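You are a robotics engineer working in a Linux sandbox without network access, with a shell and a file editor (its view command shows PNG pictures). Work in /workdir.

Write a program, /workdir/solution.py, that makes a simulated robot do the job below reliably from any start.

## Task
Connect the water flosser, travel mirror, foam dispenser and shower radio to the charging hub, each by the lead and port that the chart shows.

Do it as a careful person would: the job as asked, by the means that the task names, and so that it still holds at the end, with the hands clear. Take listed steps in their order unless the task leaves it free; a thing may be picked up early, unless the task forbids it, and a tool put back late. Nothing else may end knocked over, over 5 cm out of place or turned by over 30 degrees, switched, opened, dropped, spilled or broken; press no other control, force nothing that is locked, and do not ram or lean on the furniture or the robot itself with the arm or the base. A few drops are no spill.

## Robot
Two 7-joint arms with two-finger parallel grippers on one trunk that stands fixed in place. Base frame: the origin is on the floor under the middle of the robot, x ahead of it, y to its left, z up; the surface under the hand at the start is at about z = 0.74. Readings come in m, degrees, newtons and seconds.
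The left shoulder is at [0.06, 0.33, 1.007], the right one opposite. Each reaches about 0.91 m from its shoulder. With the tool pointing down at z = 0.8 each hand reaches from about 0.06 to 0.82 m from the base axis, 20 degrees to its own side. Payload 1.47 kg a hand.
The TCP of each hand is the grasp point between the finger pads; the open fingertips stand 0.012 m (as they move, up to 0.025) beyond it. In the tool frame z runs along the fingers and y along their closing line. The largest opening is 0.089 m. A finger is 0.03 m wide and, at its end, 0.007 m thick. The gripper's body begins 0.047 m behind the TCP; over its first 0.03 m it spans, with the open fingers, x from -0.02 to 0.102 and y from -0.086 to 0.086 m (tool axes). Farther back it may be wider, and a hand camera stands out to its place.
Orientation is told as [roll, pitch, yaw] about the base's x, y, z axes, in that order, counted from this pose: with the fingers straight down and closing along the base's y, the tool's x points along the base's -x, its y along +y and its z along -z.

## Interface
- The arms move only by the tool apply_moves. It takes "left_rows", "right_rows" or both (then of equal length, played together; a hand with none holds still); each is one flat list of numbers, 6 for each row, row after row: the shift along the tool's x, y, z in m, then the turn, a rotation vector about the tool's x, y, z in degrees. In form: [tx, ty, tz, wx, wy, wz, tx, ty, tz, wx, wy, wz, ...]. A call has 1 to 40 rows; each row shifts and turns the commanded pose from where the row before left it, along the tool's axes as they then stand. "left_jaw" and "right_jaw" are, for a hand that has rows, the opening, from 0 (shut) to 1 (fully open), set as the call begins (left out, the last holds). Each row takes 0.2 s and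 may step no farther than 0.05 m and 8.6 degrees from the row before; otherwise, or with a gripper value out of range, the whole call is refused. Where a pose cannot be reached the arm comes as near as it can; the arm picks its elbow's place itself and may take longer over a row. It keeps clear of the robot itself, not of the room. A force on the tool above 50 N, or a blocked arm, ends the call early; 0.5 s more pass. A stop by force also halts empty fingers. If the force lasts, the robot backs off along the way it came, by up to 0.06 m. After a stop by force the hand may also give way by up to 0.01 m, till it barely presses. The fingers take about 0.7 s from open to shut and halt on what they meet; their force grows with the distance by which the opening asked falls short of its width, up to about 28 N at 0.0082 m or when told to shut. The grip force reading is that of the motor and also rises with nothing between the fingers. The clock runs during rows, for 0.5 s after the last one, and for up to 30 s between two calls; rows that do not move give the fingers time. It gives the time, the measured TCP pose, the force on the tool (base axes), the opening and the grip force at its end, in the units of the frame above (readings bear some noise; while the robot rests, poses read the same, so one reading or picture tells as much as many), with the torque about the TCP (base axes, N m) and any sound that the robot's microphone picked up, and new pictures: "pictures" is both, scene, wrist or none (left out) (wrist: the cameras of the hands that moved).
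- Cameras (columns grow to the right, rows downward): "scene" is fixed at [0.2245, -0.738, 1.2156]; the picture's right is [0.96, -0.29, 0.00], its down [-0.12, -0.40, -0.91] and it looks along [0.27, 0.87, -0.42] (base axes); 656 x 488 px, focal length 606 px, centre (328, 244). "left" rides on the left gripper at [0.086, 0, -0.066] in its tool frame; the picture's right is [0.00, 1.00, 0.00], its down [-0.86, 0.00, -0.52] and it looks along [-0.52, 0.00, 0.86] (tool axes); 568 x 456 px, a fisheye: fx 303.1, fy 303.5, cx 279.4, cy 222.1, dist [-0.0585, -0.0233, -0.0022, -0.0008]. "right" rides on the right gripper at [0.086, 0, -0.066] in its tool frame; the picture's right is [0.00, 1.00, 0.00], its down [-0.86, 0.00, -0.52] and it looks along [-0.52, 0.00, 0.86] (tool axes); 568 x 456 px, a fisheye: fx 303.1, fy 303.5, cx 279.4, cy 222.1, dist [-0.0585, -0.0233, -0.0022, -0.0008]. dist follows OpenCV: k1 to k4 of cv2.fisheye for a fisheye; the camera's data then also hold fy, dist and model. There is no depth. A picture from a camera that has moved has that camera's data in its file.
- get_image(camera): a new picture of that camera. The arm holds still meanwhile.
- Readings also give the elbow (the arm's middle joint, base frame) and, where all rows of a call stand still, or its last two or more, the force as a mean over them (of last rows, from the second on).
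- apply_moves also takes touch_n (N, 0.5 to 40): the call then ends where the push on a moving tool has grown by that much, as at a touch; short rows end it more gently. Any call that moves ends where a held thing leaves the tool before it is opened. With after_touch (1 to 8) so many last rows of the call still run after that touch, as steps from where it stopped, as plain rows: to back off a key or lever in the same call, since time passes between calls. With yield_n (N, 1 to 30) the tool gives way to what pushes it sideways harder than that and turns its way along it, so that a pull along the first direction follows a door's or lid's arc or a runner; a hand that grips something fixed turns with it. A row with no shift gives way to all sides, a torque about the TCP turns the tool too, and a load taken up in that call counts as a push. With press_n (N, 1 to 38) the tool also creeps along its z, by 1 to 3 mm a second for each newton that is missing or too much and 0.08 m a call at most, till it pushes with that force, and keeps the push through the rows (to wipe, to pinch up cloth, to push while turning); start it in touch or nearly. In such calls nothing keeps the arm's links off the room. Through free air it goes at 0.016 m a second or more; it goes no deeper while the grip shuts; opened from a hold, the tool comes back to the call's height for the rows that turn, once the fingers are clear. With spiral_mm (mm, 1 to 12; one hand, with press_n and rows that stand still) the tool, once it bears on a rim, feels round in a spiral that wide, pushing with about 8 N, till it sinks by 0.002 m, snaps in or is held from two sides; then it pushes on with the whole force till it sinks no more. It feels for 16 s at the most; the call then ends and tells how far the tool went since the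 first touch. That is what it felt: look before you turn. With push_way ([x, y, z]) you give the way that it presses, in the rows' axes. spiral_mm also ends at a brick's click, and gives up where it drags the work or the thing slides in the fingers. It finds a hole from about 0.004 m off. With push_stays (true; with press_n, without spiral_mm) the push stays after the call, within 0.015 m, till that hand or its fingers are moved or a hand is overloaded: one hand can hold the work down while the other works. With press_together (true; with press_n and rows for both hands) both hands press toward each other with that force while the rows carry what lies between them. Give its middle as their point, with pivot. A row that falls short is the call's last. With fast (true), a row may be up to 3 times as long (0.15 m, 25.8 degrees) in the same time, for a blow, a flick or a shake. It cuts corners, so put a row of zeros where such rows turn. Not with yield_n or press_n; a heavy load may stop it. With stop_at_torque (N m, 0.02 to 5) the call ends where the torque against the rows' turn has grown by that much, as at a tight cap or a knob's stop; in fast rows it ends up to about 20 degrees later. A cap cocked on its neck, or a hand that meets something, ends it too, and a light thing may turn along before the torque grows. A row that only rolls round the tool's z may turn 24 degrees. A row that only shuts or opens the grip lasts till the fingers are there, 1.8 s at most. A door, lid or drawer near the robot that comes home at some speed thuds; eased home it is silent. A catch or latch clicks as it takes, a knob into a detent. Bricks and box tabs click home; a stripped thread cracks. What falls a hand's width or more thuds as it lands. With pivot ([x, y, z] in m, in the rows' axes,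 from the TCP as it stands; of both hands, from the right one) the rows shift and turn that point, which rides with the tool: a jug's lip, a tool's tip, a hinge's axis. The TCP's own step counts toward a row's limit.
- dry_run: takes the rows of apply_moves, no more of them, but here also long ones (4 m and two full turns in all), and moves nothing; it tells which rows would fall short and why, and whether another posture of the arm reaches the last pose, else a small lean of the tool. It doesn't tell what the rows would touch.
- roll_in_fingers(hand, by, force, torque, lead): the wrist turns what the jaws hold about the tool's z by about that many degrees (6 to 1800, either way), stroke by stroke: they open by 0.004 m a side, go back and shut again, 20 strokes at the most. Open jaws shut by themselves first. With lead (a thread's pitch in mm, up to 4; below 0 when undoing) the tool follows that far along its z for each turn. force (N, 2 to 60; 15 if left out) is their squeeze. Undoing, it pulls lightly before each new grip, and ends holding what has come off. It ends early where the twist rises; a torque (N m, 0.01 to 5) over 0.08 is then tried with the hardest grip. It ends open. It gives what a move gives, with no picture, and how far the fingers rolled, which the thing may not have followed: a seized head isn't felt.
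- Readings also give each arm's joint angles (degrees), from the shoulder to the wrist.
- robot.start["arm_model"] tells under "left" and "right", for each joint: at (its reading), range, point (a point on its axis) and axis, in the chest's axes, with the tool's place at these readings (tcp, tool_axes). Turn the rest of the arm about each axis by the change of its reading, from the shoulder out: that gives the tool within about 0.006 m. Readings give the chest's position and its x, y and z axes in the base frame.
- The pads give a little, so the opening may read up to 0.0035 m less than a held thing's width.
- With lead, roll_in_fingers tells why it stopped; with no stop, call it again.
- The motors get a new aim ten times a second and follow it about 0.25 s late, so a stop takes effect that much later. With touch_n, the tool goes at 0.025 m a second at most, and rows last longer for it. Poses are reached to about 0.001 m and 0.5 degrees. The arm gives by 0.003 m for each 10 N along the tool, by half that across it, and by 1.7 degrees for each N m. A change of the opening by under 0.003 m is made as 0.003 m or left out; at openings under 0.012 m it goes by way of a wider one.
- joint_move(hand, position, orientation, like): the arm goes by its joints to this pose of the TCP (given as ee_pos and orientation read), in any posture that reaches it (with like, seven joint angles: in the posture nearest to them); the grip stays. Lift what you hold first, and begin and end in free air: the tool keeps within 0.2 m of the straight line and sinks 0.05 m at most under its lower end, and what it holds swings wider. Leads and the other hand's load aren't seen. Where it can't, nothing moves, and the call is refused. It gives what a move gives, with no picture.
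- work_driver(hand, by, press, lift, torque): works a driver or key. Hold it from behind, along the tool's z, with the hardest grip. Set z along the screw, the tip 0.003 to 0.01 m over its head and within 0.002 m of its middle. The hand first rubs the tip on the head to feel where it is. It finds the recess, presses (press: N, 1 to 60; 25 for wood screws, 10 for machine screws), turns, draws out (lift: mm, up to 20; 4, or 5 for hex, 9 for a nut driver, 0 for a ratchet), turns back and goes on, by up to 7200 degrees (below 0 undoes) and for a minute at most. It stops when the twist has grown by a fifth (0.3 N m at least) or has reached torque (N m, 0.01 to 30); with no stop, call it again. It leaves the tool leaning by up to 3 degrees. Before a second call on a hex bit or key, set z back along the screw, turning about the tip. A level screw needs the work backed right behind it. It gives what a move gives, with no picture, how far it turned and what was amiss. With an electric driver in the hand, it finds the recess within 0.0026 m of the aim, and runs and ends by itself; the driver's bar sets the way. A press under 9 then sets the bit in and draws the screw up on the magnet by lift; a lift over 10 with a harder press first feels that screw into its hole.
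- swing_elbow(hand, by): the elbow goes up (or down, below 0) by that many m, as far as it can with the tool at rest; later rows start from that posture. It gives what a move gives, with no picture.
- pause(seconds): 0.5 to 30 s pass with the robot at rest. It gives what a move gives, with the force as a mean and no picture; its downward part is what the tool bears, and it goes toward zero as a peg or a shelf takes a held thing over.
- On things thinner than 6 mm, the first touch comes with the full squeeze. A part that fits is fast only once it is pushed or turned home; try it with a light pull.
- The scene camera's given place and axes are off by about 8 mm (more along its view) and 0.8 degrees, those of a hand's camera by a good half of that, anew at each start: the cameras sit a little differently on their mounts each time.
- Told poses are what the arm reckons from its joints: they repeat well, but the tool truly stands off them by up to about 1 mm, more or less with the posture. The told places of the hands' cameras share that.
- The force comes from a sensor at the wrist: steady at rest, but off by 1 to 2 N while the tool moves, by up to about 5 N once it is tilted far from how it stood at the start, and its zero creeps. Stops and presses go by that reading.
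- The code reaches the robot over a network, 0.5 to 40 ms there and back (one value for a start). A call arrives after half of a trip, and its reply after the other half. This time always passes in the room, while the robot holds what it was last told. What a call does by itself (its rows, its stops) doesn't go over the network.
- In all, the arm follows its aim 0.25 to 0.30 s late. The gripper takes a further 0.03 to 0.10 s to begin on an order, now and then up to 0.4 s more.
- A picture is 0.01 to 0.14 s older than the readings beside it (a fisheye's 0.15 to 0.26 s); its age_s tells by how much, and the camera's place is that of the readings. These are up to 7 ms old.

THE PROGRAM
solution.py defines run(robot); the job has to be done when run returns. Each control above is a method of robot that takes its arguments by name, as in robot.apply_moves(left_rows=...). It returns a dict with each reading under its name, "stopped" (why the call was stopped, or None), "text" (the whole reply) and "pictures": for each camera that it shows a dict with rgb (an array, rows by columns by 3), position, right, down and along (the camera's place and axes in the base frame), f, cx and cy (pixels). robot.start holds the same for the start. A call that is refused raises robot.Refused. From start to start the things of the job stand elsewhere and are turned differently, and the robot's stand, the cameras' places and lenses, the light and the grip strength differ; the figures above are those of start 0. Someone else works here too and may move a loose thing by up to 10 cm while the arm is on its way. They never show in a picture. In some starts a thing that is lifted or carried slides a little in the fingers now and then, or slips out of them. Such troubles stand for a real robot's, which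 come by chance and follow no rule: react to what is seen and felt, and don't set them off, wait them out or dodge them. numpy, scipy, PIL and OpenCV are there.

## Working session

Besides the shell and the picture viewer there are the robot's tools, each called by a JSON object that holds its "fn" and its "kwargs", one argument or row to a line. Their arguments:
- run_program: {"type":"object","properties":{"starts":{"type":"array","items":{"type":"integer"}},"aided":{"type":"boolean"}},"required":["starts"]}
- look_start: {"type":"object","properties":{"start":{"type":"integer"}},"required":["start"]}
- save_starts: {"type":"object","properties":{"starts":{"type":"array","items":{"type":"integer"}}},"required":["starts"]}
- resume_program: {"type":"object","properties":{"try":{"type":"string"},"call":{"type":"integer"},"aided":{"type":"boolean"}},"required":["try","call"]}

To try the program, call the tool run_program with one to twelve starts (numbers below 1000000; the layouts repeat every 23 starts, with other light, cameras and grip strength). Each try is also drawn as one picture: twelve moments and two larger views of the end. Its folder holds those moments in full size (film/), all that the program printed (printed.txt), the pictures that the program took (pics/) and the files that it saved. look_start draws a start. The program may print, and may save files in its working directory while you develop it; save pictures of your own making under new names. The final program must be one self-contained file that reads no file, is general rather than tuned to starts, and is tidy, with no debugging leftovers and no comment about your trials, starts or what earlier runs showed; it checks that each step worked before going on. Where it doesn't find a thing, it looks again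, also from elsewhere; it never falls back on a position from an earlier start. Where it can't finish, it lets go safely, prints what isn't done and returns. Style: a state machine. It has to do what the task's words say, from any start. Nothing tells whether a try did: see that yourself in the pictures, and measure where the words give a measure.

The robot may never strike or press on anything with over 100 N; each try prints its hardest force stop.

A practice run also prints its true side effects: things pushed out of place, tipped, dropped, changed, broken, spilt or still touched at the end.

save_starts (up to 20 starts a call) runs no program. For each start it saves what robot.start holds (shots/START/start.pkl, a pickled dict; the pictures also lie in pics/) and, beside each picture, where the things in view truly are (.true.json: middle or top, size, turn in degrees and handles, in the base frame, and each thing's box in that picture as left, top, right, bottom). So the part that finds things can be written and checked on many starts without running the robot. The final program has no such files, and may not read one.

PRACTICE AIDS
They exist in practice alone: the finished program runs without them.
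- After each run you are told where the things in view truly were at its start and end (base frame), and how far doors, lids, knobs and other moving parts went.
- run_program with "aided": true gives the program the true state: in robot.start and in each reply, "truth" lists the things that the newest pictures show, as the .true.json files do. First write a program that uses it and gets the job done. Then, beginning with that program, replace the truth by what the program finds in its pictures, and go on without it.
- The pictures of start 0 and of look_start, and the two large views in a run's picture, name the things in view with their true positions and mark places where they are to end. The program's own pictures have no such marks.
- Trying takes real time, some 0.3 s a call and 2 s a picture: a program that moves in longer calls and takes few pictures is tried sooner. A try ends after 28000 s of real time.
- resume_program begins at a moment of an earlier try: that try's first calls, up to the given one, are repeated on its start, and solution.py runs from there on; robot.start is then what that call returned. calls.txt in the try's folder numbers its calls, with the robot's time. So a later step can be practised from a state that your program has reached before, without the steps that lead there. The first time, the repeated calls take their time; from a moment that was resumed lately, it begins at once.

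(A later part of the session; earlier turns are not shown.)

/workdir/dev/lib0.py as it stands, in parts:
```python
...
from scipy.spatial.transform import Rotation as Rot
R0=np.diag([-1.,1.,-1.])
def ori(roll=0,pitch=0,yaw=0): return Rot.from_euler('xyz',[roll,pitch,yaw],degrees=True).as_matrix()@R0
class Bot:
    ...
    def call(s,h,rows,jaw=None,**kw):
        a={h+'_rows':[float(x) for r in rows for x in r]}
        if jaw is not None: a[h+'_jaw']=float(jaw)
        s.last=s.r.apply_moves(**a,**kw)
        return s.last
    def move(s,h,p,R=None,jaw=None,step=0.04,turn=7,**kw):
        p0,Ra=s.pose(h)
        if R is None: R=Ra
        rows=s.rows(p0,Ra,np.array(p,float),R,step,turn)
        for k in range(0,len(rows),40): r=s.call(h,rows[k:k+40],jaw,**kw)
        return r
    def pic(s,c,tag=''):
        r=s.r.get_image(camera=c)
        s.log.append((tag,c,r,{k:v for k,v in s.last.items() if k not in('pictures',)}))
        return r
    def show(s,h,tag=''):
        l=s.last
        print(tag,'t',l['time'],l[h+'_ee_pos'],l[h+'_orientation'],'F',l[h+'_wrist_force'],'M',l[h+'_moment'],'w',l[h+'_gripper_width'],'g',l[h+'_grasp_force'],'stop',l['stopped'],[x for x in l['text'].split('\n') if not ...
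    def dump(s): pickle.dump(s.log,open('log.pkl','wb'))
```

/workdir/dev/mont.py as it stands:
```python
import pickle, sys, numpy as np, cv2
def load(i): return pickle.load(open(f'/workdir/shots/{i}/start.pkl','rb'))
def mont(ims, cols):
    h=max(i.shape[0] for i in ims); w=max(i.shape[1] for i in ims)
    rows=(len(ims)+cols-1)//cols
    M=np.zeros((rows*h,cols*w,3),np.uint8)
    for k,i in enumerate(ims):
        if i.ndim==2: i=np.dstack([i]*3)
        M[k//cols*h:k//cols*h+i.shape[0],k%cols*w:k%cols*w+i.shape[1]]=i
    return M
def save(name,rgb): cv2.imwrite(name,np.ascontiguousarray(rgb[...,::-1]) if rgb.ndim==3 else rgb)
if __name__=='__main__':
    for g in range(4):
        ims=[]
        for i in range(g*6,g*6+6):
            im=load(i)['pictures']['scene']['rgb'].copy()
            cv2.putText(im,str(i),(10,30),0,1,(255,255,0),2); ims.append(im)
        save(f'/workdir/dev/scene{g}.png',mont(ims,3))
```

View /workdir/dev/a.png

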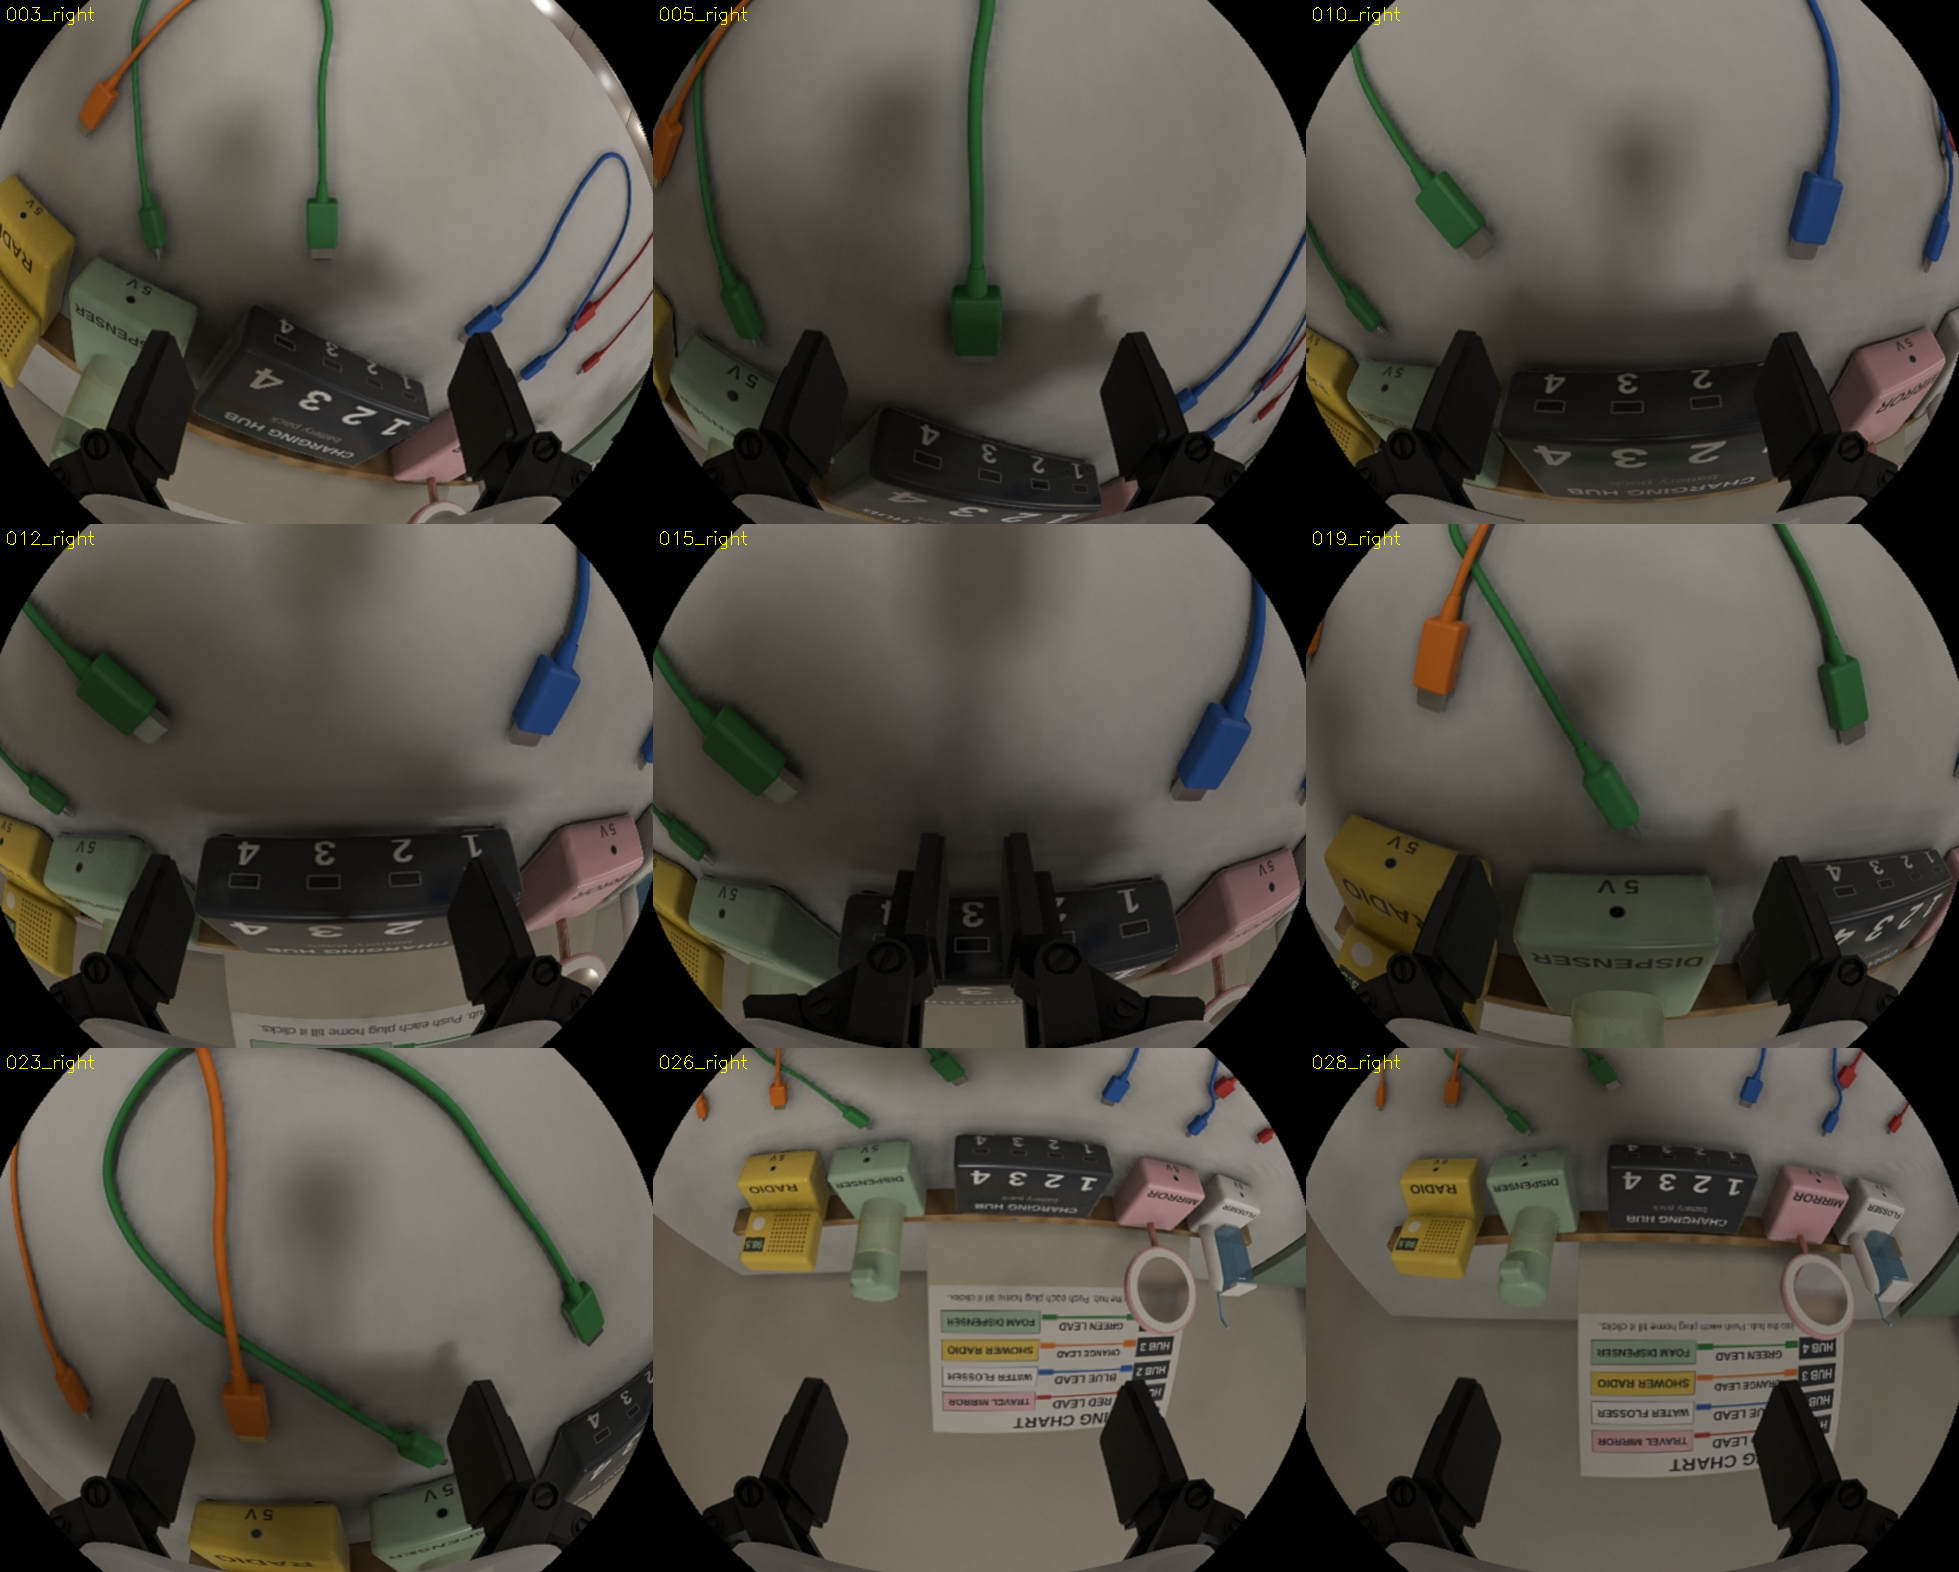

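```bash
cd /workdir; cat dev/lib0.py > solution.py; cat >> solution.py <<'EOF'
def run(robot):
    b=Bot(robot)
    T={}
    def upd(r):
        for t in r.get('truth',[]): T[t['name']]=t
    upd(robot.start)
    b.move('left',[0.42,0.50,1.05])
    h='right'
    b.move(h,[0.52,0.0,0.98],ori(0,-15,0)); upd(b.pic(h,'ov'))
    for h,names in (('right',['charging hub','foam dispenser','shower radio']),('left',['travel mirror','water flosser'])):
        if h=='left':
            b.move('right',[0.40,-0.40,1.0],ori())
            b.move(h,[0.52,0.25,0.98],ori(0,-15,0)); upd(b.pic(h,'ov'))
        for n in names:
            t=T[n]; yaw=t['yaw']+90; a=np.radians(yaw); u=np.array([np.cos(a),np.sin(a),0]); v=np.array([-np.sin(a),np.cos(a),0])
            f=np.array(t['centre'])-0.05*u; f[2]=0.74
            for (du,dv,dz,r,p,y) in [(-0.07,0,0.10,0,-20,0),(-0.06,0,0.055,0,-25,0),(-0.07,0.03,0.08,10,-10,-25),(-0.07,-0.03,0.08,-10,-10,20),(-0.045,0,0.07,0,0,0),(-0.09,0,0.12,0,-35,0)]:
                b.move(h,f+du*u+dv*v+[0,0,dz],ori(r,p,yaw+y)); upd(b.pic(h,n))
        b.move(h,[0.42,0.3 if h=='left' else -0.35,0.86],ori())
        for j in [1,0.6,0.4,0.2,0.14,0,1]:
            b.call(h,[[0]*6]*4,jaw=j); b.show(h); b.pic(h,'jaw')
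    b.dump()
EOF
```

```text
(no output)
```

{"fn": "run_program", "kwargs": {
  "starts": [0,5],
  "aided": true
}}

```text
start 0: the program ran to its end; ended at 89 s after 96 calls; force stops 0; side effects: none; picture: runs/004_start0/film.png
truly, at the start (base frame, m): blue lead middle [0.424, 0.164, 0.744]; blue flat plug middle [0.527, 0.121, 0.745], turned -98.0 degrees; blue round plug middle [0.542, 0.224, 0.746], turned -98.0 degrees; red lead middle [0.379, 0.311, 0.743]; red flat plug middle [0.471, 0.227, 0.745], turned -108.0 degrees; red round plug middle [0.503, 0.326, 0.746], turned -108.0 degrees; green lead middle [0.448, -0.125, 0.744]; green flat plug middle [0.519, -0.023, 0.745], turned -60.0 degrees; green round plug middle [0.572, -0.113, 0.746], turned -60.0 degrees; orange lead middle [0.392, -0.192, 0.743]; orange flat plug middle [0.515, -0.179, 0.745], turned -110.0 degrees; orange round plug middle [0.482, -0.279, 0.746], turned -109.0 degrees; foam dispenser middle [0.667, -0.106, 0.815], turned -87.0 degrees; shower radio middle [0.655, -0.229, 0.798], turned -101.0 degrees; charging hub middle [0.645, 0.043, 0.763], turned -94.0 degrees; travel mirror middle [0.669, 0.225, 0.835], turned -90.0 degrees
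truly, at the end (base frame, m): blue lead middle [0.424, 0.164, 0.744]; blue flat plug middle [0.527, 0.121, 0.745], turned -98.0 degrees; blue round plug middle [0.542, 0.224, 0.746], turned -98.0 degrees; red lead middle [0.379, 0.311, 0.743]; red flat plug middle [0.471, 0.227, 0.745], turned -108.0 degrees; red round plug middle [0.503, 0.326, 0.746], turned -108.0 degrees; green lead middle [0.448, -0.125, 0.744]; green flat plug middle [0.519, -0.023, 0.745], turned -60.0 degrees; green round plug middle [0.572, -0.113, 0.746], turned -60.0 degrees; orange lead middle [0.392, -0.192, 0.743]; orange flat plug middle [0.515, -0.179, 0.745], turned -110.0 degrees; orange round plug middle [0.482, -0.279, 0.746], turned -109.0 degrees; water flosser middle [0.664, 0.344, 0.835], turned -91.0 degrees; travel mirror middle [0.669, 0.225, 0.835], turned -90.0 degrees; charging hub middle [0.645, 0.043, 0.763], turned -94.0 degrees; shower radio middle [0.655, -0.229, 0.798], turned -101.0 degrees
1, 0.0] w 0.0889 g 0.0 stop None ["right joints allow a turn about the tool's z of: [360.0, -40.0]"]
 t 41.7 [0.4202, -0.3497, 0.8603] [0.1, 0.0, -0.2] F [0.0, 0.2, -0.2] M [-0.03, 0.0, 0.0] w 0.0529 g 0.0 stop None ["right joints allow a turn about the tool's z of: [360.0, -40.0]"]
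 t 43.3 [0.4202, -0.3497, 0.8603] [0.1, 0.0, -0.2] F [-0.1, 0.3, -0.1] M [-0.04, -0.01, 0.01] w 0.036 g 0.0 stop None ["right joints allow a turn about the tool's z of: [360.0, -40.0]"]
 t 45.1 [0.4202, -0.3497, 0.8603] [0.1, 0.0, -0.2] F [-0.1, 0.3, -0.1] M [-0.04, -0.01, 0.01] w 0.018 g 0.0 stop None ["right joints allow a turn about the tool's z of: [360.0, -40.0]"]
 t 46.8 [0.4202, -0.3497, 0.8603] [0.1, 0.0, -0.2] F [0.0, 0.2, -0.1] M [-0.04, 0.0, 0.0] w 0.0119 g 0.0 stop None ["right joints allow a turn about the tool's z of: [360.0, -40.0]"]
 t 48.4 [0.4202, -0.3497, 0.8603] [0.1, 0.0, -0.2] F [0.0, 0.1, -0.2] M [-0.03, -0.01, 0.0] w 0.0 g 22.5 stop None ["right joints allow a turn about the tool's z of: [360.0, -40.0]"]
 t 50.4 [0.4202, -0.3497, 0.8603] [0.1, 0.0, -0.2] F [-0.1, 0.2, -0.2] M [-0.03, -0.01, 0.0] w 0.0889 g 0.1 stop None ["right joints allow a turn about the tool's z of: [360.0, -40.0]"]
 t 78.0 [0.4203, 0.3001, 0.8604] [0.1, -0.2, -0.3] F [-0.1, 0.1, 0.4] M [-0.01, -0.02, -0.01] w 0.0889 g 0.0 stop None ["left joints allow a turn about the tool's z of: [40.0, -350.0]"]
 t 79.8 [0.4203, 0.3001, 0.8604] [0.1, -0.2, -0.3] F [0.0, 0.2, 0.4] M [-0.03, -0.01, -0.01] w 0.0529 g 0.1 stop None ["left joints allow a turn about the tool's z of: [40.0, -350.0]"]
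 t 81.7 [0.4203, 0.3001, 0.8604] [0.1, -0.2, -0.3] F [0.0, 0.3, 0.5] M [-0.05, -0.01, -0.01] w 0.036 g 0.0 stop None ["left joints allow a turn about the tool's z of: [40.0, -350.0]"]
 t 83.3 [0.4203, 0.3001, 0.8604] [0.1, -0.2, -0.3] F [-0.1, 0.2, 0.4] M [-0.03, -0.01, -0.01] w 0.018 g 0.0 stop None ["left joints allow a turn about the tool's z of: [40.0, -350.0]"]
 t 84.9 [0.4203, 0.3001, 0.8604] [0.1, -0.2, -0.3] F [-0.2, 0.3, 0.4] M [-0.05, -0.02, 0.0] w 0.0119 g 0.0 stop None ["left joints allow a turn about the tool's z of: [40.0, -350.0]"]
 t 86.5 [0.4203, 0.3001, 0.8604] [0.1, -0.2, -0.3] F [-0.2, 0.2, 0.6] M [-0.03, -0.02, -0.01] w 0.0 g 23.2 stop None ["left joints allow a turn about the tool's z of: [40.0, -350.0]"]
 t 88.6 [0.4203, 0.3001, 0.8604] [0.1, -0.2, -0.3] F [-0.1, 0.3, 0.6] M [-0.03, -0.01, 0.0] w 0.0889 g 0.1 stop None ["left joints allow a turn about the tool's z of: [40.0, -350.0]"]

start 5: the program ran to its end; ended at 87 s after 96 calls; force stops 0; side effects: none; picture: runs/004_start5/film.png
truly, at the start (base frame, m): blue lead middle [0.489, 0.022, 0.743]; blue flat plug middle [0.597, -0.04, 0.745], turned -95.0 degrees; blue round plug middle [0.607, 0.064, 0.746], turned -95.0 degrees; red lead middle [0.412, 0.22, 0.742]; red flat plug middle [0.528, 0.175, 0.745], turned -86.0 degrees; red round plug middle [0.522, 0.279, 0.746], turned -86.0 degrees; green lead middle [0.469, -0.102, 0.743]; green flat plug middle [0.593, -0.091, 0.745], turned -110.0 degrees; green round plug middle [0.558, -0.189, 0.746], turned -110.0 degrees; orange lead middle [0.479, -0.361, 0.743]; orange flat plug middle [0.59, -0.305, 0.745], turned -88.0 degrees; orange round plug middle [0.594, -0.409, 0.746], turned -88.0 degrees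; foam dispenser middle [0.697, -0.227, 0.815], turned -80.0 degrees; shower radio middle [0.711, -0.358, 0.798], turned -82.0 degrees; charging hub middle [0.705, -0.054, 0.763], turned -87.0 degrees
truly, at the end (base frame, m): blue lead middle [0.489, 0.022, 0.743]; blue flat plug middle [0.597, -0.04, 0.745], turned -95.0 degrees; blue round plug middle [0.607, 0.064, 0.746], turned -95.0 degrees; red lead middle [0.412, 0.22, 0.742]; red flat plug middle [0.528, 0.175, 0.745], turned -86.0 degrees; red round plug middle [0.522, 0.279, 0.746], turned -86.0 degrees; green lead middle [0.469, -0.102, 0.743]; green flat plug middle [0.593, -0.091, 0.745], turned -110.0 degrees; green round plug middle [0.558, -0.189, 0.746], turned -110.0 degrees; orange lead middle [0.479, -0.361, 0.743]; orange flat plug middle [0.59, -0.305, 0.745], turned -88.0 degrees; orange round plug middle [0.594, -0.409, 0.746], turned -88.0 degrees; water flosser middle [0.708, 0.262, 0.835], turned -89.0 degrees; travel mirror middle [0.712, 0.112, 0.835], turned -88.0 degrees; shower radio middle [0.711, -0.358, 0.798], turned -82.0 degrees; foam dispenser middle [0.697, -0.227, 0.815], turned -80.0 degrees
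M [-0.07, -0.05, 0.0] w 0.0887 g 0.1 stop None ["right joints allow a turn about the tool's z of: [350.0, -40.0]"]
 t 41.0 [0.4201, -0.3503, 0.8607] [-0.1, 0.2, 0.3] F [-0.4, 0.4, -0.1] M [-0.07, -0.04, -0.01] w 0.0529 g 0.1 stop None ["right joints allow a turn about the tool's z of: [350.0, -40.0]"]
 t 42.6 [0.4201, -0.3503, 0.8607] [-0.1, 0.2, 0.3] F [-0.5, 0.4, 0.0] M [-0.07, -0.05, -0.01] w 0.036 g 0.0 stop None ["right joints allow a turn about the tool's z of: [350.0, -40.0]"]
 t 44.2 [0.4201, -0.3503, 0.8607] [-0.1, 0.2, 0.3] F [-0.5, 0.5, 0.0] M [-0.09, -0.06, 0.0] w 0.018 g 0.2 stop None ["right joints allow a turn about the tool's z of: [350.0, -40.0]"]
 t 45.9 [0.4201, -0.3503, 0.8607] [-0.1, 0.2, 0.3] F [-0.5, 0.5, 0.0] M [-0.08, -0.06, 0.0] w 0.0121 g 0.0 stop None ["right joints allow a turn about the tool's z of: [350.0, -40.0]"]
 t 47.5 [0.4201, -0.3503, 0.8607] [-0.1, 0.2, 0.3] F [-0.5, 0.5, 0.0] M [-0.08, -0.05, 0.0] w 0.0 g 22.4 stop None ["right joints allow a turn about the tool's z of: [350.0, -40.0]"]
 t 49.5 [0.4201, -0.3503, 0.8607] [-0.1, 0.2, 0.3] F [-0.5, 0.4, 0.0] M [-0.07, -0.05, 0.0] w 0.0887 g 0.0 stop None ["right joints allow a turn about the tool's z of: [350.0, -40.0]"]
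 t 77.0 [0.4204, 0.2996, 0.8602] [-0.3, 0.0, 0.1] F [0.1, -0.3, -0.1] M [0.05, 0.02, 0.0] w 0.0887 g 0.0 stop None ["left joints allow a turn about the tool's z of: [40.0, -350.0]"]
 t 78.8 [0.4204, 0.2996, 0.8602] [-0.3, 0.0, 0.1] F [0.1, -0.4, -0.1] M [0.07, 0.02, 0.01] w 0.0529 g 0.0 stop None ["left joints allow a turn about the tool's z of: [40.0, -350.0]"]
 t 80.5 [0.4204, 0.2996, 0.8602] [-0.3, 0.0, 0.1] F [0.2, -0.3, -0.1] M [0.05, 0.02, -0.01] w 0.036 g 0.1 stop None ["left joints allow a turn about the tool's z of: [40.0, -350.0]"]
 t 82.0 [0.4204, 0.2996, 0.8602] [-0.3, 0.0, 0.1] F [0.2, -0.4, -0.1] M [0.05, 0.02, 0.01] w 0.018 g 0.0 stop None ["left joints allow a turn about the tool's z of: [40.0, -350.0]"]
 t 83.7 [0.4204, 0.2996, 0.8602] [-0.3, 0.0, 0.1] F [0.1, -0.3, -0.1] M [0.03, 0.01, 0.0] w 0.0121 g 0.1 stop None ["left joints allow a turn about the tool's z of: [40.0, -350.0]"]
 t 85.3 [0.4204, 0.2996, 0.8602] [-0.3, 0.0, 0.1] F [0.2, -0.3, -0.1] M [0.04, 0.02, 0.0] w 0.0 g 23.2 stop None ["left joints allow a turn about the tool's z of: [40.0, -350.0]"]
 t 87.3 [0.4204, 0.2996, 0.8602] [-0.3, 0.0, 0.1] F [0.2, -0.4, -0.1] M [0.05, 0.03, 0.0] w 0.0887 g 0.0 stop None ["left joints allow a turn about the tool's z of: [40.0, -350.0]"]
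```

```bash
cd /workdir/dev; cat > cam0.py <<'EOF'
import numpy as np, cv2, pickle
from scipy.spatial.transform import Rotation as Rot
from scipy.optimize import least_squares
from lib0 import ori
class Cam:
    def __init__(s,p,d=None):
        s.rgb=p['rgb']; s.R=np.array([p['right'],p['down'],p['along']],float).T
        u,_,vt=np.linalg.svd(s.R); s.R=u@vt
        s.p=np.array(p['position'],float); s.f=np.array([p['f'],p.get('fy',p['f'])]); s.c=np.array([p['cx'],p['cy']]); s.k=np.array(p['dist']) if 'dist' in p else None
        if d is not None:
            s.p=s.p+s.R@d[:3]; s.R=s.R@Rot.from_rotvec(d[3:6]).as_matrix()
    def proj(s,X):
        q=(np.asarray(X,float)-s.p)@s.R
        if s.k is None: return q[...,:2]/q[...,2:]*s.f+s.c
        r=np.hypot(q[...,0],q[...,1])+1e-12; t=np.arctan2(r,q[...,2]); t2=t*t; k=s.k
        td=t*(1+t2*(k[0]+t2*(k[1]+t2*(k[2]+t2*k[3]))))
        return q[...,:2]*(td/r)[...,None]*s.f+s.c
    def cray(s,uv):
        m=(np.asarray(uv,float)-s.c)/s.f
        if s.k is None:
            q=np.concatenate([m,np.ones(m.shape[:-1]+(1,))],-1); return q/np.linalg.norm(q,axis=-1,keepdims=True)
        td=np.linalg.norm(m,axis=-1)+1e-12; t=td.copy(); k=s.k
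        for _ in range(12):
            t2=t*t; t=td/(1+t2*(k[0]+t2*(k[1]+t2*(k[2]+t2*k[3]))))
        return np.concatenate([m*(np.sin(t)/td)[...,None],np.cos(t)[...,None]],-1)
    def ray(s,uv): return s.cray(uv)@s.R.T
    def plane(s,uv,p0,n):
        r=s.ray(uv); t=((np.asarray(p0)-s.p)@n)/(r@n); return s.p+r*t[...,None]
    def warp(s,o,a,b,na,nb):
        X=o+np.arange(na)[None,:,None]*a+np.arange(nb)[:,None,None]*b
        uv=s.proj(X).astype(np.float32)
        return cv2.remap(s.rgb,uv[...,0],uv[...,1],cv2.INTER_CUBIC)
def ba(pics,verbose=True):
    sift=cv2.SIFT_create(contrastThreshold=0.01); F=[]
    for p in pics:
        g=cv2.cvtColor(p['rgb'],cv2.COLOR_RGB2GRAY)
        g=cv2.resize(g,None,fx=2,fy=2,interpolation=cv2.INTER_CUBIC)
        k,d=sift.detectAndCompute(g,None); uv=(np.array([x.pt for x in k])-0.25+0.5)/2-0.5
        F.append((uv,d))
    C=[Cam(p) for p in pics]; M=[]
    bf=cv2.BFMatcher()
    for i in range(len(pics)):
        for j in range(i+1,len(pics)):
            if not 0.015<np.linalg.norm(C[i].p-C[j].p)<0.2: continue
            for m,n in bf.knnMatch(F[i][1],F[j][1],k=2):
                if m.distance<0.6*n.distance and np.linalg.norm(F[i][0][m.queryIdx]-F[j][0][m.trainIdx])>4: M.append((i,j,*F[i][0][m.queryIdx],*F[j][0][m.trainIdx]))
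    M=np.array(M); I=M[:,0].astype(int); J=M[:,1].astype(int)
    R=np.array([c.R for c in C]); P=np.array([c.p for c in C])
    def res(d,off=0):
        a=C[0].cray(M[:,2:4]+off); b=C[0].cray(M[:,4:6]+off)
        Rd=R@Rot.from_rotvec(d[3:6]).as_matrix(); Pd=P+R@d[:3]
        A=np.einsum('nij,nj->ni',Rd[I],a); B=np.einsum('nij,nj->ni',Rd[J],b); t=Pd[J]-Pd[I]
        n1=np.cross(t,A); n2=np.cross(t,B)
        return np.sum(n1*B,1)/np.sqrt(np.sum(n1**2,1)+np.sum(n2**2,1))*300
    d=np.zeros(6)
    for fs in [3,1,0.3]:
        o=least_squares(res,d,loss='cauchy',f_scale=fs,x_scale=0.01); d=o.x
    r=res(d); ok=abs(r)<1
    if verbose: print(len(M),ok.sum(),'rms',r[ok].std().round(3),'t mm',(d[:3]*1000).round(2),'deg',np.degrees(d[3:]).round(3))
    return d
if __name__=='__main__':
  for run in ['004_start0','004_start5']:
    L=pickle.load(open(f'/workdir/runs/{run}/log.pkl','rb'))
    D={}
    for h in ['right','left']:
        for n in sorted(set(t for t,c,r,l in L if c==h and t not in('jaw','ov'))):
            print(run,h,n,end=' '); ba([r['pictures'][h] for t,c,r,l in L if c==h and t==n])
        print('all',end=' '); D[h]=ba([r['pictures'][h] for t,c,r,l in L if c==h and t!='jaw'])
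    pickle.dump(D,open(f'/workdir/runs/{run}/ba.pkl','wb'))
EOF
python3 cam0.py
```

```text
004_start0 right charging hub 1208 811 rms 0.43 t mm [-0.87 -4.24 11.42] deg [-0.075  0.019 -1.046]
004_start0 right foam dispenser 837 427 rms 0.531 t mm [-1.97  1.2   7.3 ] deg [ 1.323  0.814 -0.228]
004_start0 right shower radio 978 564 rms 0.459 t mm [ 9.31 -6.77  4.39] deg [-1.763 -1.369  0.186]
all 5332 2350 rms 0.518 t mm [ 1.56 -3.01  8.61] deg [ 0.114 -0.232 -0.437]
004_start0 left travel mirror 756 351 rms 0.417 t mm [  0.11   2.65 -14.68] deg [ 0.216 -0.697  0.466]
004_start0 left water flosser 619 361 rms 0.475 t mm [ -3.17  -4.87 -17.03] deg [-0.109 -0.021 -0.116]
all 2414 993 rms 0.491 t mm [ -0.74  -0.38 -14.8 ] deg [-0.07  -0.661  0.359]
004_start5 right charging hub 621 368 rms 0.512 t mm [-2.   -1.71 -4.12] deg [ 0.05  -0.313  0.468]
004_start5 right foam dispenser 420 207 rms 0.52 t mm [ 0.57  0.9  -0.27] deg [0.232 0.018 0.305]
004_start5 right shower radio 479 183 rms 0.393 t mm [ 2.54 -2.39 -4.66] deg [ 0.494 -0.598  0.164]
all 2377 906 rms 0.512 t mm [-1.7   1.72 -5.29] deg [ 0.185 -0.195 -0.018]
004_start5 left travel mirror 663 261 rms 0.503 t mm [-0.11  3.53 -5.22] deg [ 0.043 -0.189 -0.606]
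004_start5 left water flosser 546 324 rms 0.42 t mm [-4.55 -1.56  0.85] deg [ 0.084  0.52  -0.873]
all 1815 690 rms 0.462 t mm [ 0.12  6.22 -1.97] deg [ 0.356 -0.435 -0.145]
```

```bash
cd /workdir; python3 - <<'EOF'
s=open('dev/lib0.py').read()
s=s.replace("def move(s,h,p,R=None,jaw=None,step=0.04,turn=7,**kw):","def move(s,h,p,R=None,jaw=None,step=0.04,turn=7,still=4,**kw):")
s=s.replace("R,step,turn)\n","R,step,turn)+[[0]*6]*still\n")
s=s.replace("if not x.startswith(('left_','right_','chest','time'))])","if not x.startswith(('left_','right_','chest','time','left joints','right joints'))],file=OUT,flush=True)")
s=s.replace("R0=np.diag([-1.,1.,-1.])","R0=np.diag([-1.,1.,-1.])\nOUT=open('out.txt','a') if '/runs/' in os.getcwd() else None")
open('dev/lib0.py','w').write(s)
t=open('solution.py').read()
open('solution.py','w').write(s+t[t.index('def run(robot)'):])
EOF
```

```text
(no output)
```

{"fn": "run_program", "kwargs": {
  "starts": [0,5],
  "aided": true
}}

```text
start 0: the program ran to its end; ended at 109 s after 96 calls; force stops 0; side effects: none; picture: runs/005_start0/film.png
truly, at the start (base frame, m): blue lead middle [0.424, 0.164, 0.744]; blue flat plug middle [0.527, 0.121, 0.745], turned -98.0 degrees; blue round plug middle [0.542, 0.224, 0.746], turned -98.0 degrees; red lead middle [0.379, 0.311, 0.743]; red flat plug middle [0.471, 0.227, 0.745], turned -108.0 degrees; red round plug middle [0.503, 0.326, 0.746], turned -108.0 degrees; green lead middle [0.448, -0.125, 0.744]; green flat plug middle [0.519, -0.023, 0.745], turned -60.0 degrees; green round plug middle [0.572, -0.113, 0.746], turned -60.0 degrees; orange lead middle [0.392, -0.192, 0.743]; orange flat plug middle [0.515, -0.179, 0.745], turned -110.0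 degrees; orange round plug middle [0.482, -0.279, 0.746], turned -109.0 degrees; foam dispenser middle [0.667, -0.106, 0.815], turned -87.0 degrees; shower radio middle [0.655, -0.229, 0.798], turned -101.0 degrees; charging hub middle [0.645, 0.043, 0.763], turned -94.0 degrees; travel mirror middle [0.669, 0.225, 0.835], turned -90.0 degrees
truly, at the end (base frame, m): blue lead middle [0.424, 0.164, 0.744]; blue flat plug middle [0.527, 0.121, 0.745], turned -98.0 degrees; blue round plug middle [0.542, 0.224, 0.746], turned -98.0 degrees; red lead middle [0.379, 0.311, 0.743]; red flat plug middle [0.471, 0.227, 0.745], turned -108.0 degrees; red round plug middle [0.503, 0.326, 0.746], turned -108.0 degrees; green lead middle [0.448, -0.125, 0.744]; green flat plug middle [0.519, -0.023, 0.745], turned -60.0 degrees; green round plug middle [0.572, -0.113, 0.746], turned -60.0 degrees; orange lead middle [0.392, -0.192, 0.743]; orange flat plug middle [0.515, -0.179, 0.745], turned -110.0 degrees; orange round plug middle [0.482, -0.279, 0.746], turned -109.0 degrees; water flosser middle [0.664, 0.344, 0.835], turned -91.0 degrees; travel mirror middle [0.669, 0.225, 0.835], turned -90.0 degrees; charging hub middle [0.645, 0.043, 0.763], turned -94.0 degrees; shower radio middle [0.655, -0.229, 0.798], turned -101.0 degrees

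start 5: the program ran to its end; ended at 111 s after 96 calls; force stops 0; side effects: none; picture: runs/005_start5/film.png
truly, at the start (base frame, m): blue lead middle [0.489, 0.022, 0.743]; blue flat plug middle [0.597, -0.04, 0.745], turned -95.0 degrees; blue round plug middle [0.607, 0.064, 0.746], turned -95.0 degrees; red lead middle [0.412, 0.22, 0.742]; red flat plug middle [0.528, 0.175, 0.745], turned -86.0 degrees; red round plug middle [0.522, 0.279, 0.746], turned -86.0 degrees; green lead middle [0.469, -0.102, 0.743]; green flat plug middle [0.593, -0.091, 0.745], turned -110.0 degrees; green round plug middle [0.558, -0.189, 0.746], turned -110.0 degrees; orange lead middle [0.479, -0.361, 0.743]; orange flat plug middle [0.59, -0.305, 0.745], turned -88.0 degrees; orange round plug middle [0.594, -0.409, 0.746], turned -88.0 degrees; foam dispenser middle [0.697, -0.227, 0.815], turned -80.0 degrees; shower radio middle [0.711, -0.358, 0.798], turned -82.0 degrees; charging hub middle [0.705, -0.054, 0.763], turned -87.0 degrees
truly, at the end (base frame, m): blue lead middle [0.489, 0.022, 0.743]; blue flat plug middle [0.597, -0.04, 0.745], turned -95.0 degrees; blue round plug middle [0.607, 0.064, 0.746], turned -95.0 degrees; red lead middle [0.412, 0.22, 0.742]; red flat plug middle [0.528, 0.175, 0.745], turned -86.0 degrees; red round plug middle [0.522, 0.279, 0.746], turned -86.0 degrees; green lead middle [0.469, -0.102, 0.743]; green flat plug middle [0.593, -0.091, 0.745], turned -110.0 degrees; green round plug middle [0.558, -0.189, 0.746], turned -110.0 degrees; orange lead middle [0.479, -0.361, 0.743]; orange flat plug middle [0.59, -0.305, 0.745], turned -88.0 degrees; orange round plug middle [0.594, -0.409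, 0.746], turned -88.0 degrees; water flosser middle [0.708, 0.262, 0.835], turned -89.0 degrees; travel mirror middle [0.712, 0.112, 0.835], turned -88.0 degrees; shower radio middle [0.711, -0.358, 0.798], turned -82.0 degrees; foam dispenser middle [0.697, -0.227, 0.815], turned -80.0 degrees
```

```bash
cd /workdir/dev; ls ../runs; sed -i "s/\['004_start0','004_start5'\]/__import__('sys').argv[1:]/" cam0.py; python3 cam0.py $(ls ../runs | tail -2)
```

```text
003_start0
004_start0
004_start5
005_start0
005_start5
005_start0 right charging hub 1233 938 rms 0.278 t mm [ 0.29 -1.75  8.74] deg [-0.056  0.087 -0.252]
005_start0 right foam dispenser 803 542 rms 0.315 t mm [ 0.4  -1.09  8.72] deg [ 0.14   0.096 -0.207]
005_start0 right shower radio 1025 706 rms 0.265 t mm [ 0.76 -1.91  8.79] deg [ 0.018  0.007 -0.231]
all 5448 3369 rms 0.295 t mm [ 0.42 -1.65  8.64] deg [ 0.046  0.031 -0.343]
005_start0 left travel mirror 729 505 rms 0.306 t mm [ -3.08  -1.85 -12.07] deg [ 0.006 -0.377  0.495]
005_start0 left water flosser 628 387 rms 0.32 t mm [ -2.79  -2.47 -12.02] deg [-0.045 -0.463  0.635]
all 2429 1253 rms 0.342 t mm [ -2.63  -2.17 -12.03] deg [ 0.002 -0.511  0.532]
005_start5 right charging hub 618 442 rms 0.318 t mm [-1.96  1.04  0.4 ] deg [ 0.045 -0.118  0.077]
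005_start5 right foam dispenser 408 268 rms 0.35 t mm [-2.22  0.93  0.27] deg [-0.095 -0.025  0.155]
005_start5 right shower radio 521 326 rms 0.317 t mm [-2.34  0.39  1.17] deg [-0.309 -0.095 -0.137]
all 2353 1298 rms 0.348 t mm [-2.4   1.4   0.74] deg [ 0.043 -0.098 -0.095]
005_start5 left travel mirror 679 530 rms 0.292 t mm [-0.91  1.56 -1.41] deg [-0.02  -0.29   0.108]
005_start5 left water flosser 493 316 rms 0.324 t mm [-1.79  1.61 -1.74] deg [ 0.    -0.121  0.003]
all 1763 1027 rms 0.317 t mm [-1.22  1.65 -1.38] deg [ 0.039 -0.266  0.04 ]
```

```bash
cd /workdir/dev; cat > f1.py <<'EOF'
from cam0 import *
from mont import *
ims=[]
L=pickle.load(open('/workdir/runs/005_start0/log.pkl','rb'))
for t,c,r,l in L:
    if t=='jaw' and c=='right':
        im=r['pictures'][c]['rgb'][260:456,60:500]
        im=(255*(im/255.)**0.6).astype(np.uint8)
        ims.append(cv2.resize(im,None,fx=2.2,fy=2.2,interpolation=cv2.INTER_CUBIC))
save('a.png',mont(ims[:6],2))
ims=[]
for run in ['005_start0','005_start5']:
  L=pickle.load(open(f'/workdir/runs/{run}/log.pkl','rb')); D=pickle.load(open(f'/workdir/runs/{run}/ba.pkl','rb'))
  T={}
  for t,c,r,l in L:
    for x in r['truth']: T[x['name']]=x
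  seen={}
  for t,c,r,l in L:
    if t in('jaw','ov'): continue
    seen[t]=seen.get(t,0)+1
    if seen[t]!=1: continue
    x=T[t]; a=np.radians(x['yaw']+90); u=np.array([np.cos(a),np.sin(a),0]); v=np.array([-np.sin(a),np.cos(a),0])
    f=np.array(x['centre'])-0.05*u; f[2]=0.74
    C=Cam(r['pictures'][c],D[c]); s=0.0002
    im=C.warp(f+0.09*v+[0,0,0.055],-s*v,np.array([0,0,-s]),900,300)
    im=(255*(im/255.)**0.7).astype(np.uint8)
    for k in range(-9,10): cv2.line(im,(450+k*50,0),(450+k*50,8 if k else 300),(255,0,0),1)
    for k in range(6): cv2.line(im,(0,275-k*50),(20,275-k*50),(255,0,0),1);cv2.line(im,(440,275-k*50),(460,275-k*50),(255,0,0),1)
    ims.append(im)
save('b.png',mont([ims[i//2+5*(i%2)] for i in range(10)],2))
EOF
python3 f1.py
```

```text
(no output)
```

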